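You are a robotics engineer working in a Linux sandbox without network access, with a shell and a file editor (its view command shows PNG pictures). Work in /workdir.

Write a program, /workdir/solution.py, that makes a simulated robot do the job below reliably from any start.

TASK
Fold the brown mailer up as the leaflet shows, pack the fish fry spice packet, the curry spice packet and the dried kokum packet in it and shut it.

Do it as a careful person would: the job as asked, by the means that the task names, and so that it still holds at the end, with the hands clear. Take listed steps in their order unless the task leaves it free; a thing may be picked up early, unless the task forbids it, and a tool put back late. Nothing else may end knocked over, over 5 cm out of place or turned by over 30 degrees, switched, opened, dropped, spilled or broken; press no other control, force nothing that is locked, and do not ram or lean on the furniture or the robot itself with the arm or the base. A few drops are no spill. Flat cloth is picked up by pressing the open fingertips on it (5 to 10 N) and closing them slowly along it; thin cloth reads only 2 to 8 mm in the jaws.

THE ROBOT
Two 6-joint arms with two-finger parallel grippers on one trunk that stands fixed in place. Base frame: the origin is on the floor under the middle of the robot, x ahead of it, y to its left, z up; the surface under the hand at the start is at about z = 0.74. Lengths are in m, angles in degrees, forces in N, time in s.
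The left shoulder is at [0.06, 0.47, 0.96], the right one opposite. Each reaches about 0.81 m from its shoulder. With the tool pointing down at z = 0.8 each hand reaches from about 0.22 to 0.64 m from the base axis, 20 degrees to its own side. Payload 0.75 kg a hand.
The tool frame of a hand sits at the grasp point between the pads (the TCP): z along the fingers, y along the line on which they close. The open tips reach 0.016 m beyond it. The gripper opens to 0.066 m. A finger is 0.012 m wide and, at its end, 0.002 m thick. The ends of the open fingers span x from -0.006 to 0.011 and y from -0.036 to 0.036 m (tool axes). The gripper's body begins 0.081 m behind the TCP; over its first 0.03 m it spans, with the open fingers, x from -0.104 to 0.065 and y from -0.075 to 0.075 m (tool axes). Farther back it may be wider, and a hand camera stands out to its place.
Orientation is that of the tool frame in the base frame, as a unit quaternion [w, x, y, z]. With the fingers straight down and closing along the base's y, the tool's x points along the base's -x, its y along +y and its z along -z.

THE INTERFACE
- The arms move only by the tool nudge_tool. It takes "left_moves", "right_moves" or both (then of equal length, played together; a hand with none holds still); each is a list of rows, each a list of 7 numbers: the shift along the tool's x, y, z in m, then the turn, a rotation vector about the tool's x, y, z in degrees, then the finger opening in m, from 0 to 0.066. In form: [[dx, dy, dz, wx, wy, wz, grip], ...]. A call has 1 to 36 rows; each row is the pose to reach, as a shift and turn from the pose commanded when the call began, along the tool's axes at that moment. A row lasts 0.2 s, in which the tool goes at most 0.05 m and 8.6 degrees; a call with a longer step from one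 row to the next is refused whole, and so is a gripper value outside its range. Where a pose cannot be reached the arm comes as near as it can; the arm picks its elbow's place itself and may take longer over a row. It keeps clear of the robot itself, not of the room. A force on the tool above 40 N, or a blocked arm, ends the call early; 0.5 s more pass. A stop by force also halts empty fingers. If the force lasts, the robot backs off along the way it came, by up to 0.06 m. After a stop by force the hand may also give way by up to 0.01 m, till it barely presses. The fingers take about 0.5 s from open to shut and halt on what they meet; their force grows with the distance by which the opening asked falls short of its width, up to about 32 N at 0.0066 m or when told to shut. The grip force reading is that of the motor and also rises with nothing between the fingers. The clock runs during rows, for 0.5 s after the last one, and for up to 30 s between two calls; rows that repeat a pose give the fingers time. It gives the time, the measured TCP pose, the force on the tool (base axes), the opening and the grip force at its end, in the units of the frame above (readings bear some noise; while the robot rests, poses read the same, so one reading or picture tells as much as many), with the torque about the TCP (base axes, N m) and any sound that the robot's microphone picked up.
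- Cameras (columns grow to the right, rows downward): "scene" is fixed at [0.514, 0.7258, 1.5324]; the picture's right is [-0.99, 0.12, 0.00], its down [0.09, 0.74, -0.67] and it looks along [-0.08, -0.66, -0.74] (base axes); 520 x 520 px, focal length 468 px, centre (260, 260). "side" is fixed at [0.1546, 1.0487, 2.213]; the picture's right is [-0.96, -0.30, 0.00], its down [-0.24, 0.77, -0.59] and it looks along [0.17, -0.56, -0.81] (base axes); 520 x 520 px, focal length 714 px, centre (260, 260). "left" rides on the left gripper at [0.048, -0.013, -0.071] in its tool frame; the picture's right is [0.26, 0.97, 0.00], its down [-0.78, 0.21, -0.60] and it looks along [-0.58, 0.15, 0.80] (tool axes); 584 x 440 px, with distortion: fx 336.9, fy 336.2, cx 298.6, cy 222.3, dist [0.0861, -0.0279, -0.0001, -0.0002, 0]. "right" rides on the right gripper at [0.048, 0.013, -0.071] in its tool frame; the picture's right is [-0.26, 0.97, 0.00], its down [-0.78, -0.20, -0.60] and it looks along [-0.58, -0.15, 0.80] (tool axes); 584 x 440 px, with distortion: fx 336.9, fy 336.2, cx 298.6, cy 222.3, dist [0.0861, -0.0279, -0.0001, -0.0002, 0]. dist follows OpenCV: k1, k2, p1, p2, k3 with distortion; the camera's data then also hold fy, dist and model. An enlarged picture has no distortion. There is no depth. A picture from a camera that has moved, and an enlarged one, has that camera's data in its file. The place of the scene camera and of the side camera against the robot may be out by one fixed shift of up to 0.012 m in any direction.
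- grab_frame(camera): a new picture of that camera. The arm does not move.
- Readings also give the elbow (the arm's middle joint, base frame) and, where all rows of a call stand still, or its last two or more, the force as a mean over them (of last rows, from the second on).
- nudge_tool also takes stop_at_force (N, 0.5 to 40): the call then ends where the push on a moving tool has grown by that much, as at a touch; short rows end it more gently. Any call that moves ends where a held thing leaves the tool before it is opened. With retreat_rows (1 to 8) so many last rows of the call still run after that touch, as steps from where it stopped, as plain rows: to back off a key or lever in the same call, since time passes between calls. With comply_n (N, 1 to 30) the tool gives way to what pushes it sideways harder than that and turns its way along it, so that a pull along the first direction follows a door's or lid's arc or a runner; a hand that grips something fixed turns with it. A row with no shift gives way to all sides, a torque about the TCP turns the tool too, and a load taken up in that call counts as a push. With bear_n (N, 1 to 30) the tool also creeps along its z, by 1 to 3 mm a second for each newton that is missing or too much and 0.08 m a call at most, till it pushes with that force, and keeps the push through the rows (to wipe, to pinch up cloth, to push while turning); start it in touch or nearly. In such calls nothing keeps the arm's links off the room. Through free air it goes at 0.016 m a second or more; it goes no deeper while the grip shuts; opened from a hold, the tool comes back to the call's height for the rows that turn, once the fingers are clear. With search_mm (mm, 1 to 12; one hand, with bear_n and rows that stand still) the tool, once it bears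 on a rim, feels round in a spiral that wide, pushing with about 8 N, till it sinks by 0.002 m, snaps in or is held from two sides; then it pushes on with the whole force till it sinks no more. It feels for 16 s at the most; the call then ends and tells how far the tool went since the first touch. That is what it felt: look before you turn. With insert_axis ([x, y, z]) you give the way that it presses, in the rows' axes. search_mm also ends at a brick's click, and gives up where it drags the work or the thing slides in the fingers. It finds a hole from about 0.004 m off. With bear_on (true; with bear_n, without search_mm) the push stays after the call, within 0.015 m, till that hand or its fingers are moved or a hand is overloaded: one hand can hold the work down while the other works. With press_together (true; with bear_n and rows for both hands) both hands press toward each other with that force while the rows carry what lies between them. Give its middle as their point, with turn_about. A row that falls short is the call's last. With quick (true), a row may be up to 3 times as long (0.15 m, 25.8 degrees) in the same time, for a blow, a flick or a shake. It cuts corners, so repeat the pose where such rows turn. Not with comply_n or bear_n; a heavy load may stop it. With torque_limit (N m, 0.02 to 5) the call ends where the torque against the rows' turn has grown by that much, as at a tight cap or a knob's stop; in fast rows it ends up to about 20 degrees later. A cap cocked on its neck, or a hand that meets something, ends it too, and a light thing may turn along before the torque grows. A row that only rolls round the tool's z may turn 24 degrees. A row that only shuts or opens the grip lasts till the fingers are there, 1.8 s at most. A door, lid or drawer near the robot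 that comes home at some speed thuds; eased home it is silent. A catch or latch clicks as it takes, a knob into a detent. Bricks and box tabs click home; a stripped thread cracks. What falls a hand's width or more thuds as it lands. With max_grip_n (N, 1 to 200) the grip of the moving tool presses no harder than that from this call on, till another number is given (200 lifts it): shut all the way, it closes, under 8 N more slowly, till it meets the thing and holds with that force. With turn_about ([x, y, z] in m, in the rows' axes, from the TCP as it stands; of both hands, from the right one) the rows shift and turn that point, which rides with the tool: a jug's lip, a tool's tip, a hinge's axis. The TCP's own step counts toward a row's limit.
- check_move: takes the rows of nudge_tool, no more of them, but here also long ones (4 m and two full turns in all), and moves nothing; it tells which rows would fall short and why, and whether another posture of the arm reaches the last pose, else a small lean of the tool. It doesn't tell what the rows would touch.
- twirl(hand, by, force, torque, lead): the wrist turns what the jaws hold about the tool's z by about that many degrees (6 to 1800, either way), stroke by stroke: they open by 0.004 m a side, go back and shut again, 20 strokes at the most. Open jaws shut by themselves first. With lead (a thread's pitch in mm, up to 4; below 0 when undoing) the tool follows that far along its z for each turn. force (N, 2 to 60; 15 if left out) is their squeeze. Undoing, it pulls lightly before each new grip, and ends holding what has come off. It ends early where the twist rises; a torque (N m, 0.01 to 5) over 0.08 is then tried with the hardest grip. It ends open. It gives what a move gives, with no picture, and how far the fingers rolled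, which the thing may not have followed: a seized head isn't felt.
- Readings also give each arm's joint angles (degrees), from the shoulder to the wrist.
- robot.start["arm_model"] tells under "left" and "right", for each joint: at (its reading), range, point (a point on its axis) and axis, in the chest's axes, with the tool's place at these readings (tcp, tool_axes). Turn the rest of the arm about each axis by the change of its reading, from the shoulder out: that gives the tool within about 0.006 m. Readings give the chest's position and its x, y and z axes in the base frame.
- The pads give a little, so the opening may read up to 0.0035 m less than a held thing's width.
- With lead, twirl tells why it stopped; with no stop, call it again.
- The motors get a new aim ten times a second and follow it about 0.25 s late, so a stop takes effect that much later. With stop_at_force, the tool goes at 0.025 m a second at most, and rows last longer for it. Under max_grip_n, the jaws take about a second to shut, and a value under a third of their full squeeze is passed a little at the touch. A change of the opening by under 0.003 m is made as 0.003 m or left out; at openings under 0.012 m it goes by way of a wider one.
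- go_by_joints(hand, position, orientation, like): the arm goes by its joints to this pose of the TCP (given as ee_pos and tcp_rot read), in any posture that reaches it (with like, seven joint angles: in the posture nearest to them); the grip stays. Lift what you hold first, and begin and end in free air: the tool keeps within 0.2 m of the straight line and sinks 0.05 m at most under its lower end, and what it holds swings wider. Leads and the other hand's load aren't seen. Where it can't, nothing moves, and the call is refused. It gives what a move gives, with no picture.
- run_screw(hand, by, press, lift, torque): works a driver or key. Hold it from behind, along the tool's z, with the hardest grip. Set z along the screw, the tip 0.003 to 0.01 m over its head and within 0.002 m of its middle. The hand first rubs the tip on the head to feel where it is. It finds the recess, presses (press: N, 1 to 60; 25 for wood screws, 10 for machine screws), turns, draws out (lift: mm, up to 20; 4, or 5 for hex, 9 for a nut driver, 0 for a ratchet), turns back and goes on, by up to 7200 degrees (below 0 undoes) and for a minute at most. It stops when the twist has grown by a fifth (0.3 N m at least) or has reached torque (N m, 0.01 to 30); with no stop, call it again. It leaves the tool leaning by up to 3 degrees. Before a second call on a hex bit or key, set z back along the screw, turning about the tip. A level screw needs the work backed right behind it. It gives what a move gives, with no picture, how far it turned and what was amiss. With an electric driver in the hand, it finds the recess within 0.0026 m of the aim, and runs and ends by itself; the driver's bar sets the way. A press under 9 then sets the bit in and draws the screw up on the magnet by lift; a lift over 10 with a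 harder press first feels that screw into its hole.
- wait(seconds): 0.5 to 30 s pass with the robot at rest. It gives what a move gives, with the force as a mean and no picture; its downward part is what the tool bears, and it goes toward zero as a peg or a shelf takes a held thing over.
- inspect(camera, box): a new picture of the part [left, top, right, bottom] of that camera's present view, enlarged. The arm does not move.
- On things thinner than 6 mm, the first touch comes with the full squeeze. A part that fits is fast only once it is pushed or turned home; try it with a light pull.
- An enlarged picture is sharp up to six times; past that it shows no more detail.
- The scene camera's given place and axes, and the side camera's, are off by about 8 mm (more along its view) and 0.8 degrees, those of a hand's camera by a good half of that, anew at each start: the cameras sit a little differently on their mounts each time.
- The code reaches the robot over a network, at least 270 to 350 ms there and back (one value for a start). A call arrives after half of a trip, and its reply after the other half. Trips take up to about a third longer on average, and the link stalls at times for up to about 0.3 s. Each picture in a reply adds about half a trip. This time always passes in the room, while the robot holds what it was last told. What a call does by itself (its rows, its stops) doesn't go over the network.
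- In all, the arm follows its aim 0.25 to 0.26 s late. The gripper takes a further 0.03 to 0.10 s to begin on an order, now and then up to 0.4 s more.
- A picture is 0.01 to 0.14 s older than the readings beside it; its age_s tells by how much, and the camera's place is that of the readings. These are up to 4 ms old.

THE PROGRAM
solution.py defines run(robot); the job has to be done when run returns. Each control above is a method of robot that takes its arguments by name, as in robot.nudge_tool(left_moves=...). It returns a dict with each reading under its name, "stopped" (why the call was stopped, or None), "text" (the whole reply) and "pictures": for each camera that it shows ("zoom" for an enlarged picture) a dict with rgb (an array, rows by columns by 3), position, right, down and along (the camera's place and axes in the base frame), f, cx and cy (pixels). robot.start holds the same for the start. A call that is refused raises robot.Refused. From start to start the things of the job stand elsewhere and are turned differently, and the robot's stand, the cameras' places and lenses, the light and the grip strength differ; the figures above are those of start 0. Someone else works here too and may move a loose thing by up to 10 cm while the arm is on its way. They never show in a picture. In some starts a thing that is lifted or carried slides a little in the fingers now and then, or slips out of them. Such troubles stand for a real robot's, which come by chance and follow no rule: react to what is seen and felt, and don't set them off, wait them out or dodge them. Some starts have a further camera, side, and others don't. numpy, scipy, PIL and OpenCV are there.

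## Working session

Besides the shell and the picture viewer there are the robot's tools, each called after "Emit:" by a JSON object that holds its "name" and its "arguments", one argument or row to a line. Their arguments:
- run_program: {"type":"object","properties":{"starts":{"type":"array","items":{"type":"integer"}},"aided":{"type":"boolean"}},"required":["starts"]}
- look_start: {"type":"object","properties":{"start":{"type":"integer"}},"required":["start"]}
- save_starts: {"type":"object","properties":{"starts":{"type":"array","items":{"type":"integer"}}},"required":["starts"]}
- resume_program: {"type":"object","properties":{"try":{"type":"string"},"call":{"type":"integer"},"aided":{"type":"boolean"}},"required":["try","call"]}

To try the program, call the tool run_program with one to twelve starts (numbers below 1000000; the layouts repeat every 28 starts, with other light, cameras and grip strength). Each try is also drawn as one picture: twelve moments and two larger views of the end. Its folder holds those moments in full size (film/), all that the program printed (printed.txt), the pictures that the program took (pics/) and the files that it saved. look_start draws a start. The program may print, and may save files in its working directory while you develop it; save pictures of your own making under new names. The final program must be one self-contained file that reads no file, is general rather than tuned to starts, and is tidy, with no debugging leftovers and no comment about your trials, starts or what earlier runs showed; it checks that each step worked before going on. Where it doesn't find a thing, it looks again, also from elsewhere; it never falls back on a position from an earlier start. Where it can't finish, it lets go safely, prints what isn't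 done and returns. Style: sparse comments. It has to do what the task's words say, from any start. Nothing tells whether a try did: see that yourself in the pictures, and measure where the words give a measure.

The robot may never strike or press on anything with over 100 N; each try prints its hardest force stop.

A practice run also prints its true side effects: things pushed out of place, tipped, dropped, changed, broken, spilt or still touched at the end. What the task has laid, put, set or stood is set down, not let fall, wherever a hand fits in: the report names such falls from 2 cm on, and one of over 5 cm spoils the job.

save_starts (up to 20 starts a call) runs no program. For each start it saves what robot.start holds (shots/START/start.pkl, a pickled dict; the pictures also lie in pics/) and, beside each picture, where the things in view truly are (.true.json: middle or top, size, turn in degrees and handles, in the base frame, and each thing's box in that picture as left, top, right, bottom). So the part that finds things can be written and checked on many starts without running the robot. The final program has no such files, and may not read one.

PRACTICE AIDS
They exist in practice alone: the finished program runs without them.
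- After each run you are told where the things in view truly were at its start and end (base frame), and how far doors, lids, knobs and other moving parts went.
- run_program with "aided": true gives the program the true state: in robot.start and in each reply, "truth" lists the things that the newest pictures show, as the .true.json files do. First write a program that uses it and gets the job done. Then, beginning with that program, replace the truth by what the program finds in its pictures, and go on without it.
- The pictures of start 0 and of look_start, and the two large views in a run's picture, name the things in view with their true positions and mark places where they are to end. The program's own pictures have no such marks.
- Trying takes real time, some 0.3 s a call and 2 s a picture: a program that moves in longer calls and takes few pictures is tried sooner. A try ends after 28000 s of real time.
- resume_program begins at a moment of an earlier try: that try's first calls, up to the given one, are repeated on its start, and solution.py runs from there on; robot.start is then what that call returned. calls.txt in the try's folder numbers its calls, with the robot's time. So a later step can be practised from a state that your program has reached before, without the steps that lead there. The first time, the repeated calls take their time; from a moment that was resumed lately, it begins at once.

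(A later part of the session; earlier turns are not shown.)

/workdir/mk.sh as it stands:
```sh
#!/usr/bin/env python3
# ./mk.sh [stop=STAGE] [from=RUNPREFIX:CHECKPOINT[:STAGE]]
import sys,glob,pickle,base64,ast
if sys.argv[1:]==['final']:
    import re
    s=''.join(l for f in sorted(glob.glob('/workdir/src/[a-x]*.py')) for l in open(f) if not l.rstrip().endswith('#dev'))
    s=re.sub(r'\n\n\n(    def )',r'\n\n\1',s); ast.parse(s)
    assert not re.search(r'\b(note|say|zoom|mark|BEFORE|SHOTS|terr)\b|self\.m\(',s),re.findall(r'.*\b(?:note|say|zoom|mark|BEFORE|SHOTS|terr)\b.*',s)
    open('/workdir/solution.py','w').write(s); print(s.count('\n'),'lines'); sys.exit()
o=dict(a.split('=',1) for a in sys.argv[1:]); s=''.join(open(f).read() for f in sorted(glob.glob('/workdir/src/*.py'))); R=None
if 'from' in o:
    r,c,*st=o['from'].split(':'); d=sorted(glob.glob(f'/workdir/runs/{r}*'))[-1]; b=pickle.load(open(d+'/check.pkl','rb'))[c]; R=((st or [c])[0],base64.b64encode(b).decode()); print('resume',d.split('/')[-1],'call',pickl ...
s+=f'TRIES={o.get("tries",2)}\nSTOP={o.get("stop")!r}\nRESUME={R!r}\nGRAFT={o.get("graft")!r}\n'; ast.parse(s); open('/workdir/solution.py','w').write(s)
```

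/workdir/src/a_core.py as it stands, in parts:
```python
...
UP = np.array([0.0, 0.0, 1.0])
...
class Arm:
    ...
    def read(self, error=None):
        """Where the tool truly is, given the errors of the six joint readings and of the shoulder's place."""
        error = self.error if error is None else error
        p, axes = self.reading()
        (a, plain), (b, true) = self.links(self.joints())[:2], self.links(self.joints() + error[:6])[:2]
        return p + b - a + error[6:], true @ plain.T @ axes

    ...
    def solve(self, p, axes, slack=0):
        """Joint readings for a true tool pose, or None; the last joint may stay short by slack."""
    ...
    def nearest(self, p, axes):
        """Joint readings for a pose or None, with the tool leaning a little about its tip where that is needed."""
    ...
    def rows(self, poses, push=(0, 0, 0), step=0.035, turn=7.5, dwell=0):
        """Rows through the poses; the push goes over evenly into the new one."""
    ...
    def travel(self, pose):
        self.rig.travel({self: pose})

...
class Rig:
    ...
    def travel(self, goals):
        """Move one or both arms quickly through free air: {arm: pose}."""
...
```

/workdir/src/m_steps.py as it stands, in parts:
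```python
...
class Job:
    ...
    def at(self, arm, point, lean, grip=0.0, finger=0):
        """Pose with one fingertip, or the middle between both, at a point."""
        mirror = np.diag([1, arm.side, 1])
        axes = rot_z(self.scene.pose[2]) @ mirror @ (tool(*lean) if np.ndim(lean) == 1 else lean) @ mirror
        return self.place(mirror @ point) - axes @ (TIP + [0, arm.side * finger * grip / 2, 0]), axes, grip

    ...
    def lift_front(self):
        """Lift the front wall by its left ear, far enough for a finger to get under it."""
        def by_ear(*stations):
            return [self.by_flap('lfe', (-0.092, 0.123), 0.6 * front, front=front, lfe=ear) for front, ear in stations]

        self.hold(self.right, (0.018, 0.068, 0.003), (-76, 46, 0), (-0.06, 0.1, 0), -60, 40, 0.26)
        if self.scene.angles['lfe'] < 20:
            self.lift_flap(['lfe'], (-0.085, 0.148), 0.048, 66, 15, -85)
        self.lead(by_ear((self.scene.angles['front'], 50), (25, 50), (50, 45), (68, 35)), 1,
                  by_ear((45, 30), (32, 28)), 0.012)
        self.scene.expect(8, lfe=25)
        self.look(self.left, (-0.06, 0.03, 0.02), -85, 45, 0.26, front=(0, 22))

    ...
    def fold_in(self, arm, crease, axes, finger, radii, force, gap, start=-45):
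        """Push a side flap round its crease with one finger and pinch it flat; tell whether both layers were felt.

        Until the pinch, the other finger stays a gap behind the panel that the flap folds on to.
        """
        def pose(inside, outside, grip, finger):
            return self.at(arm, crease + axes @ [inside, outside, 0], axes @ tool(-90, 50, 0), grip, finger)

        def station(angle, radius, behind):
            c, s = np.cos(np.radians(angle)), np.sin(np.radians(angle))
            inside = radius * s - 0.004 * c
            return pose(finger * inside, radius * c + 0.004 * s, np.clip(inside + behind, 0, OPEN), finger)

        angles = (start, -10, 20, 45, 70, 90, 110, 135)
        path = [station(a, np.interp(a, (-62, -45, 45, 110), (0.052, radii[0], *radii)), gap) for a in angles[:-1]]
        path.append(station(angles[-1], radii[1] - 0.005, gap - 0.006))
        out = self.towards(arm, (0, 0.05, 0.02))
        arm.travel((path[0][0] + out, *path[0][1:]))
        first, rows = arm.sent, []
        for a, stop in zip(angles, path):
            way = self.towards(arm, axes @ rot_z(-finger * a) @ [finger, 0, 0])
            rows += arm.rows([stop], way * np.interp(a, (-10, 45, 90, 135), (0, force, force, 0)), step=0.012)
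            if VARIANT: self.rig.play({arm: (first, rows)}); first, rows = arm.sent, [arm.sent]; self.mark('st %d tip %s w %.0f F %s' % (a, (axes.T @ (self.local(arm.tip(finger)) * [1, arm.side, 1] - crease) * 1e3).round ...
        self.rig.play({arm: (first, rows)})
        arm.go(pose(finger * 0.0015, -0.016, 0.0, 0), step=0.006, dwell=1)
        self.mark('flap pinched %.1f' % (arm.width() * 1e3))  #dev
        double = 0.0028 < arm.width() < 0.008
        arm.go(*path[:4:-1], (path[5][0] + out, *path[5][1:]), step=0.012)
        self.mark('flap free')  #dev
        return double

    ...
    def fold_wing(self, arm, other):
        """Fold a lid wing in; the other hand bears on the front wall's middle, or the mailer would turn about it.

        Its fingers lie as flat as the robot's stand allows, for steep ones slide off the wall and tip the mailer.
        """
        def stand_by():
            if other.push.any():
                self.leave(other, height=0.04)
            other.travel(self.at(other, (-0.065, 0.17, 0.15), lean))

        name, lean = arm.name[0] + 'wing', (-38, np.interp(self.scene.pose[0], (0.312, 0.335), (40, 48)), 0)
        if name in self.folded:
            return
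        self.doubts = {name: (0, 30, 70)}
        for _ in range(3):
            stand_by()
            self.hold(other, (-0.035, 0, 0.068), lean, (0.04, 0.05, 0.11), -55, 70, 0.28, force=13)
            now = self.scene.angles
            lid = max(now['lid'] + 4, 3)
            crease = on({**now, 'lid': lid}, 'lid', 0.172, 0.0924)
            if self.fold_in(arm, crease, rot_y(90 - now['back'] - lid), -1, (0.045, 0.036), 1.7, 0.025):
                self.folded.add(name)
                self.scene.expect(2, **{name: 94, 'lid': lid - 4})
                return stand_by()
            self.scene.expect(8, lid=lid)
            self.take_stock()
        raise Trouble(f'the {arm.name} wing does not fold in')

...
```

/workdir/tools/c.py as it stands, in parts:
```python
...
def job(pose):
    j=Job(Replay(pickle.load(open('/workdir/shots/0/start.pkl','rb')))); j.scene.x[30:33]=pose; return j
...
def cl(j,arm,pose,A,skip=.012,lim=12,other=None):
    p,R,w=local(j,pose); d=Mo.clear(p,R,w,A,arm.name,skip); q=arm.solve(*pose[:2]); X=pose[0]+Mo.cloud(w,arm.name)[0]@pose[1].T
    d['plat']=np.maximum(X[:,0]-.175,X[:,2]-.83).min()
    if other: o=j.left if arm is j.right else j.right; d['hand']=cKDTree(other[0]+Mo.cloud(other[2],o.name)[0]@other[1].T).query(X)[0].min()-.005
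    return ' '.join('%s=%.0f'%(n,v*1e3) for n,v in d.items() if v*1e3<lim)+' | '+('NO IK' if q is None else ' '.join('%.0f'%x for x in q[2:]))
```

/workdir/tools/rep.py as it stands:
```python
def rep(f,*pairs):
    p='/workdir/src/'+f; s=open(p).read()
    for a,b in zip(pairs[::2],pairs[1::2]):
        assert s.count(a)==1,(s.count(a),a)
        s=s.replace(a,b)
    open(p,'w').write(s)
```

View /workdir/pics/m.png

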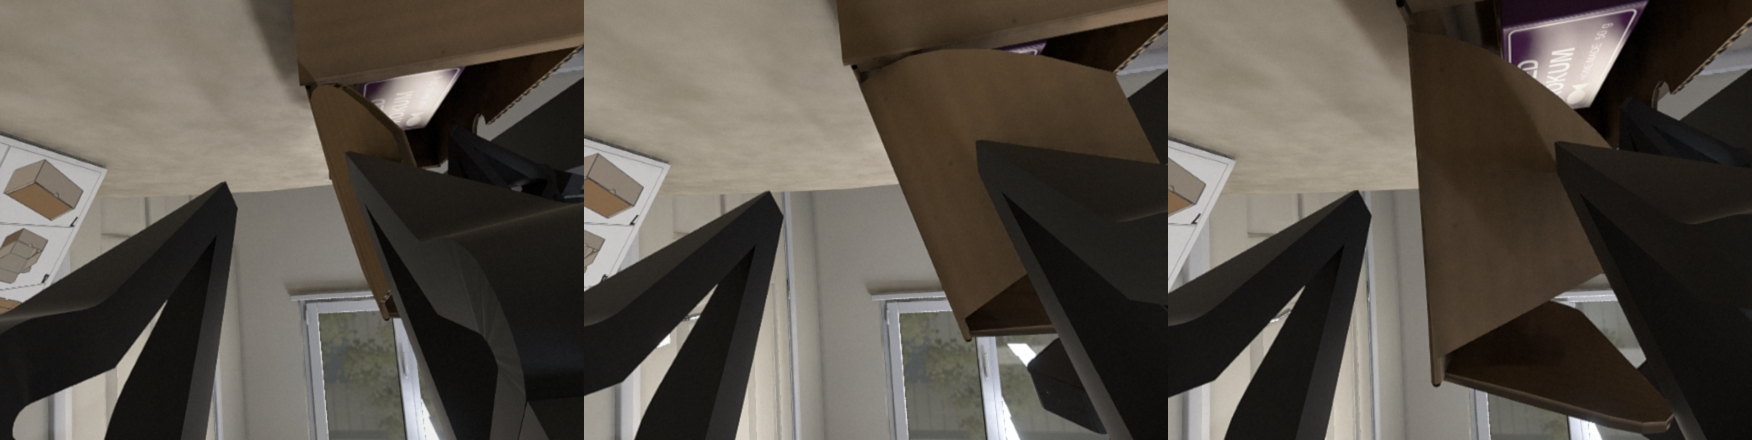

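```bash
cd /workdir; cp old/src_102/m_steps.py src/m_steps.py; python3 - <<'E'
exec(open('/workdir/tools/rep.py').read())
rep('m_steps.py',
"""            rows += arm.rows([stop], way * np.interp(a, (-10, 45, 90, 135), (0, force, force, 0)), step=0.012)
""",
"""            push = way * np.interp(a, (-10, 45, 90, 135), (0, force, force, 0))
            rows += arm.rows([stop], push, step=0.012, dwell=0.4 * (0 < a < 100))
""",
"""        Until the pinch, the other finger stays a gap behind the panel that the flap folds on to.
""",
"""        Until the pinch, the other finger stays a gap behind the panel that the flap folds on to.
        The pauses on the way let the fingers catch up with the arm.
""",
"-1, (0.045, 0.036), 1.7, 0.025)","-1, (0.047, 0.04), 1.7, 0.025)",
"(-0.085, 0.148), 0.048, 66, 15, -85)","(-0.085, 0.148), 0.048, 61, 15, -85)")
E
./mk.sh tries=4; cat tools/c.py; cat > /tmp/t.py <<'E'
exec(open('/workdir/tools/c.py').read())
import itertools
for pt,tl in (((-0.065,0.17,0.15),None),((-0.065,0.17,0.15),30),((-0.05,0.17,0.15),25),((-0.065,0.15,0.17),25)):
  bad={'left':[], 'right':[]}; n=0
  for x,y,w in itertools.product((0.29,0.3,0.31,0.32,0.33,0.345),(0.085,0.1,0.11,0.12,0.135),(-10,-5,-2,2,6,12)):
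    j=job((x,y,w)); n+=1
    for a in (j.left,j.right):
        lean=(-38,tl or np.interp(x,(0.312,0.335),(40,48)),0)
        p=j.at(a,pt,lean)
        if a.nearest(*p[:2]) is None: bad[a.name].append((x,y,w))
  print(pt,tl,n,{k:(len(v),v[:6]) for k,v in bad.items()})
j=job((0.317,0.11,-3)); a=j.left
for x in (0.3,0.31,0.32,0.33):
    j=job((x,0.11,-3)); a=j.left; a.LOW=a.LOW*0-400; a.HIGH=a.HIGH*0+400
    print(a.solve(*j.at(a,(-0.065,0.17,0.15),(-38,np.interp(x,(0.312,0.335),(40,48)),0))[:2]))
E
python3 /tmp/t.py
```

```text
# clearances of designed poses, in the mailer's frame
exec(open('/workdir/tools/v.py').read())
import model as Mo, b as Bb
from scipy.spatial import cKDTree
def job(pose):
    j=Job(Replay(pickle.load(open('/workdir/shots/0/start.pkl','rb')))); j.scene.x[30:33]=pose; return j
def local(j,pose): R=rot_z(-j.scene.pose[2]); return R@(pose[0]-j.place([0,0,0])),R@pose[1],pose[2]
def cl(j,arm,pose,A,skip=.012,lim=12,other=None):
    p,R,w=local(j,pose); d=Mo.clear(p,R,w,A,arm.name,skip); q=arm.solve(*pose[:2]); X=pose[0]+Mo.cloud(w,arm.name)[0]@pose[1].T
    d['plat']=np.maximum(X[:,0]-.175,X[:,2]-.83).min()
    if other: o=j.left if arm is j.right else j.right; d['hand']=cKDTree(other[0]+Mo.cloud(other[2],o.name)[0]@other[1].T).query(X)[0].min()-.005
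    return ' '.join('%s=%.0f'%(n,v*1e3) for n,v in d.items() if v*1e3<lim)+' | '+('NO IK' if q is None else ' '.join('%.0f'%x for x in q[2:]))Traceback (most recent call last):
  File "/tmp/t.py", line 10, in <module>
    if a.nearest(*p[:2]) is None: bad[a.name].append((x,y,w))
       ~~~~~~~~~^^^^^^^^
  File "/workdir/src/a_core.py", line 159, in nearest
    if lean or abs(q[5]) == 170: say('LEAN', self.name, lean, q[5].round(), tip.round(2))  #dev
                                 ^^^
NameError: name 'say' is not defined
```

```bash
cd /workdir; sed -i '1a say=note=lambda *a:None' /tmp/t.py; python3 /tmp/t.py
```

```text
(-0.065, 0.17, 0.15) None 180 {'left': (5, [(0.32, 0.1, -5), (0.32, 0.135, -2), (0.33, 0.085, -5), (0.33, 0.12, -2), (0.345, 0.11, -2)]), 'right': (0, [])}
(-0.065, 0.17, 0.15) 30 180 {'left': (0, []), 'right': (0, [])}
(-0.05, 0.17, 0.15) 25 180 {'left': (0, []), 'right': (0, [])}
(-0.065, 0.15, 0.17) 25 180 {'left': (0, []), 'right': (0, [])}
[ 50.224  -31.4425 160.81   -28.4985  12.4711  35.0198]
[ 46.9174 -29.5935 159.7681 -20.9755  10.6683  25.1834]
[ 44.1086 -28.2082 160.6862 -23.8539   5.2257  26.0484]
[  41.2709  -26.4135  161.9988 -173.9474    1.8563  174.1378]
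```

```bash
cd /workdir; python3 - <<'E'
exec(open('/workdir/tools/rep.py').read())
rep('m_steps.py',"other.travel(self.at(other, (-0.065, 0.17, 0.15), lean))","other.travel(self.at(other, (-0.065, 0.17, 0.15), (-38, 30, 0)))")
E
./mk.sh tries=4; cat tools/audit.py; cat > /tmp/t.py <<'E'
exec(open('/workdir/tools/c.py').read())
say=note=lambda *a:None
import itertools
A=dict(front=90,back=90,lid=4,tuck=74,lfe=90,rfe=90,lbe=90,rbe=90,lout=90,rout=90,ltop=90,rtop=90,lin=90,rin=90,lwing=0,rwing=0)
for x,y,w in itertools.product((0.3,0.32,0.335,0.35),(0.09,0.11,0.135),(-6,2,8)):
    j=job((x,y,w)); o=[]
    for a in (j.left,j.right):
        lean=(-38,np.interp(x,(0.312,0.335),(40,48)),0); p=j.at(a,(-0.035,0,0.068),lean)
        o+=[[None if q is None else int(q[4]) for q in [a.nearest(*j.at(a,(-0.065,0.17,0.15),(-38,30,0))[:2])]+[a.nearest(p[0]+UP*z,p[1]) for z in (0.09,0.04,0)]]]
    print(x,y,w,o)
j=job((0.32,0.11,2))
for a in (j.left,j.right):
  for t in (30,43): print(t,cl(j,a,j.at(a,(-0.065,0.17,0.15),(-38,t,0)),A,lim=60))
E
python3 /tmp/t.py
```

```text
import sys,os,itertools,numpy as np,multiprocessing as mp
sys.path.insert(0,'/workdir/tools'); A=sys.argv[1:]; sys.argv+=['a','b','c']
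src=open('/workdir/tools/dry.py').read().split("if __name__")[0].replace("'/tmp/dry'","'/tmp/dry%d'%os.getpid()").replace("if D: print(n,D)","")
exec(src)
def one(a):
    stage,off=a
    def hook(G,f):
        J=G['Job']
        for t,steps in J.TASKS.items():
            def wrap(fn):
                def g(s):
                    s.scene.expect_pose(s.scene.pose+np.array(off)*[1e-3,1e-3,1]); fn(s)
                g.__name__=fn.__name__; return g
            J.TASKS[t]=tuple(wrap(x) if x.__name__==stage else x for x in steps)
    f,e=dry(0,hook); return stage,off,e
if __name__=='__main__':
    r=eval(A[1]); jobs=[(s,o) for s in A[0].split(',') for o in itertools.product(*r)]
    with mp.Pool(os.cpu_count()) as P:
        for s,o,e in P.imap(one,jobs):
            if 'FAILED' in e: print(s,o,e[16:62],e[e.find("[('"):].replace("'",'').split("('rows")[0][:150].split(', (travel')[0].split(', (go')[0])
0.3 0.09 -6 [[22, 20, 16, 16], [39, 47, 42, 38]]
0.3 0.09 2 [[27, 27, 23, 22], [32, 39, 34, 30]]
0.3 0.09 8 [[33, 33, 28, 27], [28, 34, 28, 24]]
0.3 0.11 -6 [[23, 18, 15, 16], [40, 49, 44, 41]]
0.3 0.11 2 [[27, 26, 22, 22], [33, 42, 36, 33]]
0.3 0.11 8 [[33, 32, 27, 26], [29, 36, 30, 27]]
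0.3 0.135 -6 [[25, 17, 13, 17], [42, 53, 48, 44]]
0.3 0.135 2 [[28, 24, 21, 21], [35, 45, 40, 36]]
0.3 0.135 8 [[34, 30, 26, 25], [31, 40, 34, 30]]
0.32 0.09 -6 [[22, 16, 15, 17], [38, 44, 39, 36]]
0.32 0.09 2 [[25, 25, 22, 22], [31, 36, 31, 28]]
0.32 0.09 8 [[31, 31, 27, 27], [27, 30, 25, 22]]
0.32 0.11 -6 [[23, 15, 14, 18], [39, 46, 42, 39]]
0.32 0.11 2 [[25, 23, 21, 22], [32, 38, 33, 30]]
0.32 0.11 8 [[30, 29, 26, 26], [29, 32, 27, 24]]
0.32 0.135 -6 [[25, 13, 13, 19], [41, 50, 45, 42]]
0.32 0.135 2 [[25, 22, 20, 22], [34, 42, 37, 33]]
0.32 0.135 8 [[30, 28, 25, 26], [31, 36, 30, 27]]
0.335 0.09 -6 [[21, 15, 18, 24], [37, 40, 37, 35]]
0.335 0.09 2 [[24, 23, 24, 27], [30, 31, 28, 26]]
0.335 0.09 8 [[29, 30, 29, 30], [27, 25, 21, 20]]
0.335 0.11 -6 [[22, 14, 18, 25], [38, 43, 39, 36]]
0.335 0.11 2 [[23, 22, 24, 28], [32, 33, 30, 28]]
0.335 0.11 8 [[28, 29, 28, 30], [28, 27, 23, 21]]
0.335 0.135 -6 [[24, 12, 19, 27], [40, 46, 42, 39]]
0.335 0.135 2 [[24, 21, 24, 29], [34, 36, 32, 30]]
0.335 0.135 8 [[28, 27, 28, 31], [31, 30, 26, 23]]
0.35 0.09 -6 [[21, 13, 17, 22], [36, 39, 36, 34]]
0.35 0.09 2 [[23, 22, 23, 26], [30, 31, 27, 25]]
0.35 0.09 8 [[27, 28, 27, 29], [27, 24, 20, 19]]
0.35 0.11 -6 [[22, 12, 17, 24], [38, 42, 38, 35]]
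0.35 0.11 2 [[22, 20, 22, 26], [32, 33, 29, 27]]
0.35 0.11 8 [[26, 27, 27, 29], [28, 26, 22, 20]]
0.35 0.135 -6 [[24, 10, 17, 25], [40, 45, 41, 38]]
0.35 0.135 2 [[23, 19, 22, 27], [34, 36, 32, 29]]
0.35 0.135 8 [[26, 25, 26, 29], [31, 29, 25, 22]]
30  | 152 -18 25 30
43  | 161 -65 15 79
30  | 114 -28 33 51
43  | 123 -66 25 90
```

```bash
cd /workdir; timeout 300 python3 tools/dry.py 3 2>&1 | tail -3; ./mk.sh final && awk 'length>120' solution.py; cp solution.py old/final_104.py; rm -rf old/src_104; cp -r src old/src_104; python3 -m pyflakes solution.py 2>&1 | head
```

```text
3 295 calls 674 s  24x LEAN right 3.5 -4.0 [0.35 0.01 0.82] {('front_wall', 1152, 'l', 'hands'): -3, ('right_latch', 1434, 'r', 'hands'): -1, ('left_wing', 1689, 'r', 'platform'): -4, ('right_wing', 1692, 'l', 'platform'): -4}
1742 lines
python3.13: No module named pyflakes
```

Emit:
{"name": "run_program", "arguments": {
  "starts": [185,186,187,188,189,190,191,192,193,194,195,196]
}}

```text
start 185: the program ran to its end; ended at 705 s after 346 calls; force stops 0; side effects: none; picture: runs/104_start185/film.png
truly, at the start (base frame, m): brown mailer middle [0.309, 0.199, 0.741], turned -75.0 degrees; fish fry spice packet middle [0.572, -0.201, 0.752], turned 97.0 degrees; brown mailer inside top [0.313, 0.2, 0.743], turned -75.0 degrees; curry spice packet middle [0.477, -0.208, 0.752], turned 90.0 degrees; dried kokum packet middle [0.382, -0.214, 0.752], turned 96.0 degrees; brown mailer right outer wall middle [0.345, 0.064, 0.741], turned to -0.0 degrees (shut 90.0, open 0.0); brown mailer front wall middle [0.224, 0.177, 0.741], turned to -0.0 degrees (shut 90.0, open 0.0); brown mailer back wall middle [0.394, 0.222, 0.741], turned to -0.0 degrees (shut 90.0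, open 0.0); brown mailer right front ear middle [0.257, 0.059, 0.741], turned to -0.0 degrees (shut 90.0, open 0.0); brown mailer right back ear middle [0.424, 0.103, 0.741], turned to 0.0 degrees (shut 90.0, open 0.0); brown mailer right wall top middle [0.355, 0.026, 0.741], turned to 0.0 degrees (shut 90.0, open 0.0); brown mailer right inner wall middle [0.365, -0.012, 0.741], turned to 0.0 degrees (shut 90.0, open 0.0); brown mailer lid middle [0.477, 0.244, 0.741], turned to -0.0 degrees (shut 90.0, open 0.0); brown mailer left outer wall middle [0.273, 0.335, 0.741], turned to -0.0 degrees (shut 90.0, open 0.0); brown mailer right lid wing middle [0.507, 0.129, 0.741], turned to 0.0 degrees (shut 90.0, open 0.0); brown mailer left front ear middle [0.193, 0.296, 0.741], turned to -0.0 degrees (shut 90.0, open 0.0)
truly, at the end (base frame, m): brown mailer middle [0.322, 0.115, 0.741], turned -88.0 degrees; fish fry spice packet middle [0.322, 0.119, 0.751], turned 94.0 degrees; brown mailer inside top [0.326, 0.115, 0.743], turned -88.0 degrees; curry spice packet middle [0.324, 0.113, 0.767], turned 91.0 degrees; dried kokum packet middle [0.324, 0.117, 0.783], turned 92.0 degrees; brown mailer left wall top middle [0.318, 0.215, 0.814], turned to 92.9 degrees (shut 90.0, open 0.0); brown mailer left outer wall middle [0.318, 0.218, 0.778], turned to 89.6 degrees (shut 90.0, open 0.0); brown mailer left lid wing middle [0.321, 0.205, 0.786], turned to 93.4 degrees (shut 90.0, open 0.0); brown mailer left front ear middle [0.289, 0.213, 0.777], turned to 89.6 degrees (shut 90.0, open 0.0); brown mailer left inner wall middle [0.318, 0.211, 0.779], turned to 86.5 degrees (shut 90.0, open 0.0); brown mailer left back ear middle [0.346, 0.216, 0.776], turned to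 89.5 degrees (shut 90.0, open 0.0); brown mailer right wall top middle [0.326, 0.014, 0.814], turned to 93.3 degrees (shut 90.0, open 0.0); narrow parcel tray middle [0.477, -0.208, 0.745], turned 94.0 degrees; brown mailer right outer wall middle [0.326, 0.011, 0.778], turned to 89.6 degrees (shut 90.0, open 0.0); brown mailer right front ear middle [0.297, 0.013, 0.777], turned to 89.6 degrees (shut 90.0, open 0.0); brown mailer right lid wing middle [0.328, 0.024, 0.786], turned to 92.6 degrees (shut 90.0, open 0.0)
truly, parts that move: brown mailer right outer wall turns from 90 (shut) to 0 (open) degrees: -0 at the start, -0.4 to 90.4 on the way, 89.6 at the end; brown mailer front wall turns from 90 (shut) to 0 (open) degrees: -0 at the start, -0 to 136.4 on the way, 89.3 at the end; brown mailer back wall turns from 90 (shut) to 0 (open) degrees: -0 at the start, -0 to 151.2 on the way, 91 at the end; brown mailer right front ear turns from 90 (shut) to 0 (open) degrees: -0 at the start, -11.5 to 172 on the way, 89.6 at the end; brown mailer right back ear turns from 90 (shut) to 0 (open) degrees: 0 at the start, -44.3 to 172 on the way, 89.5 at the end; brown mailer right wall top turns from 90 (shut) to 0 (open) degrees: 0 at the start, -0.2 to 99.1 on the way, 93.3 at the end; brown mailer right inner wall turns from 90 (shut) to 0 (open) degrees: 0 at the start, 0 to 112.2 on the way, 85.9 at the end; brown mailer lid turns from 90 (shut) to 0 (open) degrees: -0 at the start, -61.8 to 91.5 on the way, 91 at the end

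start 186: the program ran to its end; ended at 734 s after 361 calls; force stops 0; side effects: none; picture: runs/104_start186/film.png
truly, at the start (base frame, m): brown mailer middle [0.451, 0.259, 0.741], turned -70.0 degrees; fish fry spice packet middle [0.614, -0.249, 0.752], turned 67.0 degrees; brown mailer inside top [0.454, 0.26, 0.743], turned -70.0 degrees; curry spice packet middle [0.529, -0.207, 0.752], turned 60.0 degrees; dried kokum packet middle [0.444, -0.165, 0.752], turned 66.0 degrees; brown mailer front wall middle [0.368, 0.228, 0.741], turned to -0.0 degrees (shut 90.0, open 0.0); brown mailer right front ear middle [0.412, 0.114, 0.741], turned to -0.0 degrees (shut 90.0, open 0.0); brown mailer right outer wall middle [0.499, 0.127, 0.741], turned to -0.0 degrees (shut 90.0, open 0.0); brown mailer right wall top middle [0.513, 0.09, 0.741], turned to 0.0 degrees (shut 90.0, open 0.0); brown mailer left front ear middle [0.327, 0.344, 0.741], turned to -0.0 degrees (shut 90.0, open 0.0); brown mailer back wall middle [0.533, 0.289, 0.741], turned to -0.0 degrees (shut 90.0, open 0.0); brown mailer right inner wall middle [0.526, 0.053, 0.741], turned to 0.0 degrees (shut 90.0, open 0.0); brown mailer right back ear middle [0.574, 0.173, 0.741], turned to 0.0 degrees (shut 90.0, open 0.0); brown mailer left outer wall middle [0.402, 0.39, 0.741], turned to -0.0 degrees (shut 90.0, open 0.0); brown mailer left wall top middle [0.389, 0.428, 0.741], turned to 0.0 degrees (shut 90.0, open 0.0); brown mailer left back ear middle [0.49, 0.404, 0.741], turned to 0.0 degrees (shut 90.0, open 0.0)
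truly, at the end (base frame, m): brown mailer middle [0.324, 0.113, 0.741], turned -88.0 degrees; fish fry spice packet middle [0.323, 0.115, 0.751], turned 93.0 degrees; brown mailer inside top [0.328, 0.113, 0.743], turned -88.0 degrees; curry spice packet middle [0.325, 0.109, 0.767], turned 91.0 degrees; dried kokum packet middle [0.324, 0.106, 0.783], turned 91.0 degrees; brown mailer left wall top middle [0.321, 0.213, 0.814], turned to 93.2 degrees (shut 90.0, open 0.0); brown mailer left outer wall middle [0.321, 0.216, 0.778], turned to 89.6 degrees (shut 90.0, open 0.0); brown mailer left front ear middle [0.292, 0.212, 0.777], turned to 89.5 degrees (shut 90.0, open 0.0); brown mailer left lid wing middle [0.324, 0.203, 0.786], turned to 93.7 degrees (shut 90.0, open 0.0); brown mailer left inner wall middle [0.321, 0.209, 0.779], turned to 86.2 degrees (shut 90.0, open 0.0); brown mailer left back ear middle [0.349, 0.213, 0.776], turned to 89.5 degrees (shut 90.0, open 0.0); brown mailer right wall top middle [0.327, 0.012, 0.814], turned to 94.2 degrees (shut 90.0, open 0.0); brown mailer right outer wall middle [0.327, 0.009, 0.778], turned to 89.6 degrees (shut 90.0, open 0.0); brown mailer right front ear middle [0.298, 0.012, 0.777], turned to 89.5 degrees (shut 90.0, open 0.0); brown mailer right inner wall middle [0.327, 0.016, 0.778], turned to 85.2 degrees (shut 90.0, open 0.0); brown mailer right lid wing middle [0.329, 0.022, 0.786], turned to 93.7 degrees (shut 90.0, open 0.0)
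truly, parts that move: brown mailer front wall turns from 90 (shut) to 0 (open) degrees: -0 at the start, -0 to 137.5 on the way, 89.3 at the end; brown mailer right front ear turns from 90 (shut) to 0 (open) degrees: -0 at the start, -9.9 to 172 on the way, 89.5 at the end; brown mailer right outer wall turns from 90 (shut) to 0 (open) degrees: -0 at the start, -0.5 to 90.3 on the way, 89.6 at the end; brown mailer right wall top turns from 90 (shut) to 0 (open) degrees: 0 at the start, -0.2 to 98.9 on the way, 94.2 at the end; brown mailer left front ear turns from 90 (shut) to 0 (open) degrees: -0 at the start, -5.5 to 172 on the way, 89.5 at the end; brown mailer back wall turns from 90 (shut) to 0 (open) degrees: -0 at the start, -0.1 to 151.9 on the way, 91 at the end; brown mailer right inner wall turns from 90 (shut) to 0 (open) degrees: 0 at the start, 0 to 110.9 on the way, 85.2 at the end; brown mailer right back ear turns from 90 (shut) to 0 (open) degrees: 0 at the start, -46.9 to 172 on the way, 89.5 at the end

start 187: the program ran to its end; ended at 693 s after 350 calls; force stops 0; side effects: none; picture: runs/104_start187/film.png
truly, at the start (base frame, m): brown mailer middle [0.308, 0.117, 0.741], turned -106.0 degrees; fish fry spice packet middle [0.413, -0.238, 0.752], turned 163.0 degrees; brown mailer inside top [0.312, 0.116, 0.743], turned -106.0 degrees; curry spice packet middle [0.38, -0.327, 0.752], turned 156.0 degrees; dried kokum packet middle [0.347, -0.416, 0.752], turned 162.0 degrees; brown mailer right back ear middle [0.357, -0.025, 0.741], turned to 0.0 degrees (shut 90.0, open 0.0); brown mailer back wall middle [0.393, 0.092, 0.741], turned to -0.0 degrees (shut 90.0, open 0.0); brown mailer right outer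 wall middle [0.269, -0.018, 0.741], turned to -0.0 degrees (shut 90.0, open 0.0); brown mailer right lid wing middle [0.441, -0.046, 0.741], turned to 0.0 degrees (shut 90.0, open 0.0); brown mailer right wall top middle [0.258, -0.056, 0.741], turned to 0.0 degrees (shut 90.0, open 0.0); brown mailer lid middle [0.476, 0.068, 0.741], turned to -0.0 degrees (shut 90.0, open 0.0); brown mailer right inner wall middle [0.247, -0.093, 0.741], turned to 0.0 degrees (shut 90.0, open 0.0); brown mailer right front ear middle [0.191, 0.023, 0.741], turned to -0.0 degrees (shut 90.0, open 0.0); brown mailer front wall middle [0.224, 0.141, 0.741], turned to -0.0 degrees (shut 90.0, open 0.0); narrow parcel tray middle [0.38, -0.327, 0.745], turned 160.0 degrees; brown mailer tuck flap middle [0.555, 0.045, 0.741], turned to -0.0 degrees (shut 90.0, open 0.0)
truly, at the end (base frame, m): brown mailer middle [0.315, 0.115, 0.741], turned -88.0 degrees; fish fry spice packet middle [0.314, 0.119, 0.751], turned -88.0 degrees; brown mailer inside top [0.319, 0.115, 0.743], turned -88.0 degrees; curry spice packet middle [0.315, 0.113, 0.767], turned 92.0 degrees; dried kokum packet middle [0.315, 0.118, 0.783], turned -89.0 degrees; brown mailer left wall top middle [0.313, 0.215, 0.814], turned to 92.3 degrees (shut 90.0, open 0.0); brown mailer left outer wall middle [0.312, 0.218, 0.778], turned to 89.6 degrees (shut 90.0, open 0.0); brown mailer left lid wing middle [0.315, 0.205, 0.786], turned to 92.9 degrees (shut 90.0, open 0.0); brown mailer left front ear middle [0.283, 0.214, 0.777], turned to 89.5 degrees (shut 90.0, open 0.0); brown mailer left inner wall middle [0.313, 0.211, 0.779], turned to 87.2 degrees (shut 90.0, open 0.0); brown mailer left back ear middle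 [0.341, 0.215, 0.776], turned to 89.5 degrees (shut 90.0, open 0.0); narrow parcel tray middle [0.38, -0.327, 0.745], turned 160.0 degrees; brown mailer right wall top middle [0.318, 0.014, 0.814], turned to 93.7 degrees (shut 90.0, open 0.0); brown mailer right outer wall middle [0.318, 0.011, 0.778], turned to 89.6 degrees (shut 90.0, open 0.0); brown mailer lid middle [0.316, 0.115, 0.812], turned to 91.4 degrees (shut 90.0, open 0.0); brown mailer right inner wall middle [0.318, 0.018, 0.778], turned to 85.7 degrees (shut 90.0, open 0.0)
truly, parts that move: brown mailer right back ear turns from 90 (shut) to 0 (open) degrees: 0 at the start, -43.2 to 172 on the way, 89.5 at the end; brown mailer back wall turns from 90 (shut) to 0 (open) degrees: -0 at the start, -0 to 150.9 on the way, 91 at the end; brown mailer right outer wall turns from 90 (shut) to 0 (open) degrees: -0 at the start, -0.4 to 90.3 on the way, 89.6 at the end; brown mailer right lid wing turns from 90 (shut) to 0 (open) degrees: 0 at the start, -1 to 172 on the way, 93.4 at the end; brown mailer right wall top turns from 90 (shut) to 0 (open) degrees: 0 at the start, -0.1 to 99 on the way, 93.7 at the end; brown mailer lid turns from 90 (shut) to 0 (open) degrees: -0 at the start, -62.3 to 91.5 on the way, 91.4 at the end; brown mailer right inner wall turns from 90 (shut) to 0 (open) degrees: 0 at the start, 0 to 110.2 on the way, 85.7 at the end; brown mailer right front ear turns from 90 (shut) to 0 (open) degrees: -0 at the start, -9.5 to 172 on the way, 89.5 at the end

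start 188: the program ran to its end; ended at 684 s after 344 calls; force stops 0; side effects: none; picture: runs/104_start188/film.png
truly, at the start (base frame, m): brown mailer middle [0.38, 0.21, 0.741], turned -78.0 degrees; fish fry spice packet middle [0.288, -0.203, 0.752], turned -95.0 degrees; brown mailer inside top [0.384, 0.21, 0.743], turned -78.0 degrees; curry spice packet middle [0.382, -0.217, 0.752], turned -102.0 degrees; dried kokum packet middle [0.476, -0.23, 0.752], turned -96.0 degrees; brown mailer front wall middle [0.294, 0.192, 0.741], turned to -0.0 degrees (shut 90.0, open 0.0); brown mailer back wall middle [0.466, 0.228, 0.741], turned to -0.0 degrees (shut 90.0, open 0.0); brown mailer right outer wall middle [0.409, 0.073, 0.741], turned to -0.0 degrees (shut 90.0, open 0.0); brown mailer right front ear middle [0.32, 0.072, 0.741], turned to -0.0 degrees (shut 90.0, open 0.0); brown mailer right back ear middle [0.49, 0.107, 0.741], turned to 0.0 degrees (shut 90.0, open 0.0); brown mailer right wall top middle [0.417, 0.034, 0.741], turned to 0.0 degrees (shut 90.0, open 0.0); brown mailer left outer wall middle [0.352, 0.347, 0.741], turned to -0.0 degrees (shut 90.0, open 0.0); brown mailer left front ear middle [0.27, 0.312, 0.741], turned to -0.0 degrees (shut 90.0, open 0.0); brown mailer left back ear middle [0.44, 0.347, 0.741], turned to 0.0 degrees (shut 90.0, open 0.0); brown mailer lid middle [0.551, 0.245, 0.741], turned to -0.0 degrees (shut 90.0, open 0.0); narrow parcel tray middle [0.382, -0.217, 0.745], turned -98.0 degrees
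truly, at the end (base frame, m): brown mailer middle [0.322, 0.113, 0.741], turned -89.0 degrees; fish fry spice packet middle [0.322, 0.117, 0.751], turned -88.0 degrees; brown mailer inside top [0.326, 0.113, 0.743], turned -89.0 degrees; curry spice packet middle [0.323, 0.11, 0.767], turned -88.0 degrees; dried kokum packet middle [0.323, 0.117, 0.783], turned -89.0 degrees; brown mailer left wall top middle [0.32, 0.213, 0.814], turned to 93.0 degrees (shut 90.0, open 0.0); narrow parcel tray middle [0.382, -0.217, 0.745], turned -98.0 degrees; brown mailer left outer wall middle [0.32, 0.216, 0.778], turned to 89.6 degrees (shut 90.0, open 0.0); brown mailer left front ear middle [0.291, 0.212, 0.777], turned to 89.5 degrees (shut 90.0, open 0.0); brown mailer left lid wing middle [0.322, 0.203, 0.786], turned to 93.2 degrees (shut 90.0, open 0.0); brown mailer left inner wall middle [0.32, 0.209, 0.779], turned to 86.5 degrees (shut 90.0, open 0.0); brown mailer left back ear middle [0.348, 0.213, 0.776], turned to 89.5 degrees (shut 90.0, open 0.0); brown mailer right wall top middle [0.325, 0.012, 0.814], turned to 93.2 degrees (shut 90.0, open 0.0); brown mailer right outer wall middle [0.325, 0.009, 0.778], turned to 89.6 degrees (shut 90.0, open 0.0); brown mailer right front ear middle [0.296, 0.012, 0.777], turned to 89.5 degrees (shut 90.0, open 0.0); brown mailer right inner wall middle [0.325, 0.016, 0.779], turned to 86.2 degrees (shut 90.0, open 0.0)
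truly, parts that move: brown mailer front wall turns from 90 (shut) to 0 (open) degrees: -0 at the start, -0 to 138.5 on the way, 89.3 at the end; brown mailer back wall turns from 90 (shut) to 0 (open) degrees: -0 at the start, -0 to 154.2 on the way, 91 at the end; brown mailer right outer wall turns from 90 (shut) to 0 (open) degrees: -0 at the start, -0 to 90.3 on the way, 89.6 at the end; brown mailer right front ear turns from 90 (shut) to 0 (open) degrees: -0 at the start, -9 to 172 on the way, 89.5 at the end; brown mailer right back ear turns from 90 (shut) to 0 (open) degrees: 0 at the start, -55 to 172 on the way, 89.5 at the end; brown mailer right wall top turns from 90 (shut) to 0 (open) degrees: 0 at the start, -0.2 to 98.9 on the way, 93.2 at the end; brown mailer left outer wall turns from 90 (shut) to 0 (open) degrees: -0 at the start, -0 to 90.4 on the way, 89.6 at the end; brown mailer left front ear turns from 90 (shut) to 0 (open) degrees: -0 at the start, -8.2 to 172 on the way, 89.5 at the end

start 189: the program ran to its end; ended at 730 s after 354 calls; force stops 0; side effects: none; picture: runs/104_start189/film.png
truly, at the start (base frame, m): brown mailer middle [0.273, 0.084, 0.741], turned -72.0 degrees; fish fry spice packet middle [0.565, -0.291, 0.752], turned 119.0 degrees; brown mailer inside top [0.277, 0.085, 0.743], turned -72.0 degrees; curry spice packet middle [0.479, -0.332, 0.752], turned 112.0 degrees; dried kokum packet middle [0.394, -0.374, 0.752], turned 118.0 degrees; brown mailer back wall middle [0.357, 0.112, 0.741], turned to -0.0 degrees (shut 90.0, open 0.0); brown mailer right back ear middle [0.394, -0.005, 0.741], turned to 0.0 degrees (shut 90.0, open 0.0); brown mailer right outer wall middle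 [0.317, -0.049, 0.741], turned to -0.0 degrees (shut 90.0, open 0.0); brown mailer lid middle [0.439, 0.139, 0.741], turned to -0.0 degrees (shut 90.0, open 0.0); brown mailer right lid wing middle [0.475, 0.026, 0.741], turned to 0.0 degrees (shut 90.0, open 0.0); brown mailer right wall top middle [0.33, -0.087, 0.741], turned to 0.0 degrees (shut 90.0, open 0.0); brown mailer front wall middle [0.19, 0.057, 0.741], turned to -0.0 degrees (shut 90.0, open 0.0); brown mailer right front ear middle [0.23, -0.06, 0.741], turned to -0.0 degrees (shut 90.0, open 0.0); narrow parcel tray middle [0.479, -0.332, 0.745], turned 116.0 degrees; brown mailer left back ear middle [0.317, 0.228, 0.741], turned to 0.0 degrees (shut 90.0, open 0.0); brown mailer right inner wall middle [0.342, -0.124, 0.741], turned to 0.0 degrees (shut 90.0, open 0.0)
truly, at the end (base frame, m): brown mailer middle [0.315, 0.121, 0.741], turned -89.0 degrees; fish fry spice packet middle [0.314, 0.132, 0.751], turned 92.0 degrees; brown mailer inside top [0.319, 0.121, 0.743], turned -89.0 degrees; curry spice packet middle [0.316, 0.123, 0.767], turned 90.0 degrees; dried kokum packet middle [0.315, 0.122, 0.783], turned 90.0 degrees; brown mailer left wall top middle [0.314, 0.221, 0.814], turned to 92.7 degrees (shut 90.0, open 0.0); brown mailer left outer wall middle [0.314, 0.225, 0.778], turned to 89.6 degrees (shut 90.0, open 0.0); brown mailer left lid wing middle [0.316, 0.212, 0.786], turned to 93.3 degrees (shut 90.0, open 0.0); brown mailer left front ear middle [0.285, 0.221, 0.777], turned to 89.5 degrees (shut 90.0, open 0.0); brown mailer left inner wall middle [0.314, 0.218, 0.779], turned to 86.7 degrees (shut 90.0, open 0.0); brown mailer left back ear middle [0.342, 0.222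, 0.776], turned to 89.5 degrees (shut 90.0, open 0.0); brown mailer right wall top middle [0.317, 0.021, 0.814], turned to 93.4 degrees (shut 90.0, open 0.0); brown mailer right outer wall middle [0.317, 0.018, 0.778], turned to 89.6 degrees (shut 90.0, open 0.0); brown mailer right front ear middle [0.288, 0.021, 0.777], turned to 89.5 degrees (shut 90.0, open 0.0); brown mailer lid middle [0.315, 0.121, 0.812], turned to 91.4 degrees (shut 90.0, open 0.0); brown mailer right lid wing middle [0.319, 0.03, 0.786], turned to 92.4 degrees (shut 90.0, open 0.0)
truly, parts that move: brown mailer back wall turns from 90 (shut) to 0 (open) degrees: -0 at the start, -0 to 155.5 on the way, 91 at the end; brown mailer right back ear turns from 90 (shut) to 0 (open) degrees: 0 at the start, -59.2 to 172 on the way, 89.5 at the end; brown mailer right outer wall turns from 90 (shut) to 0 (open) degrees: -0 at the start, -0.5 to 90.3 on the way, 89.6 at the end; brown mailer lid turns from 90 (shut) to 0 (open) degrees: -0 at the start, -63.5 to 91.5 on the way, 91.4 at the end; brown mailer right lid wing turns from 90 (shut) to 0 (open) degrees: 0 at the start, -8.4 to 172 on the way, 92.4 at the end; brown mailer right wall top turns from 90 (shut) to 0 (open) degrees: 0 at the start, -0.2 to 99 on the way, 93.4 at the end; brown mailer front wall turns from 90 (shut) to 0 (open) degrees: -0 at the start, -0 to 136.5 on the way, 89.3 at the end; brown mailer right front ear turns from 90 (shut) to 0 (open) degrees: -0 at the start, -8.4 to 172 on the way, 89.5 at the end

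start 190: the program ran to its end; ended at 687 s after 344 calls; force stops 0; side effects: none; picture: runs/104_start190/film.png
truly, at the start (base frame, m): brown mailer middle [0.32, 0.203, 0.741], turned -82.0 degrees; fish fry spice packet middle [0.513, -0.182, 0.752], turned 93.0 degrees; brown mailer inside top [0.324, 0.204, 0.743], turned -82.0 degrees; curry spice packet middle [0.418, -0.182, 0.752], turned 86.0 degrees; dried kokum packet middle [0.323, -0.182, 0.752], turned 92.0 degrees; narrow parcel tray middle [0.418, -0.182, 0.745], turned 90.0 degrees; brown mailer right inner wall middle [0.349, -0.013, 0.741], turned to 0.0 degrees (shut 90.0, open 0.0); brown mailer right wall top middle [0.344, 0.025, 0.741], turned to 0.0 degrees (shut 90.0, open 0.0); brown mailer right outer wall middle [0.339, 0.065, 0.741], turned to -0.0 degrees (shut 90.0, open 0.0); brown mailer right front ear middle [0.251, 0.07, 0.741], turned to -0.0 degrees (shut 90.0, open 0.0); brown mailer front wall middle [0.233, 0.192, 0.741], turned to -0.0 degrees (shut 90.0, open 0.0); brown mailer right back ear middle [0.422, 0.093, 0.741], turned to 0.0 degrees (shut 90.0, open 0.0); brown mailer back wall middle [0.408, 0.215, 0.741], turned to -0.0 degrees (shut 90.0, open 0.0); brown mailer right lid wing middle [0.508, 0.108, 0.741], turned to 0.0 degrees (shut 90.0, open 0.0); brown mailer lid middle [0.493, 0.226, 0.741], turned to -0.0 degrees (shut 90.0, open 0.0); brown mailer left front ear middle [0.219, 0.314, 0.741], turned to -0.0 degrees (shut 90.0, open 0.0)
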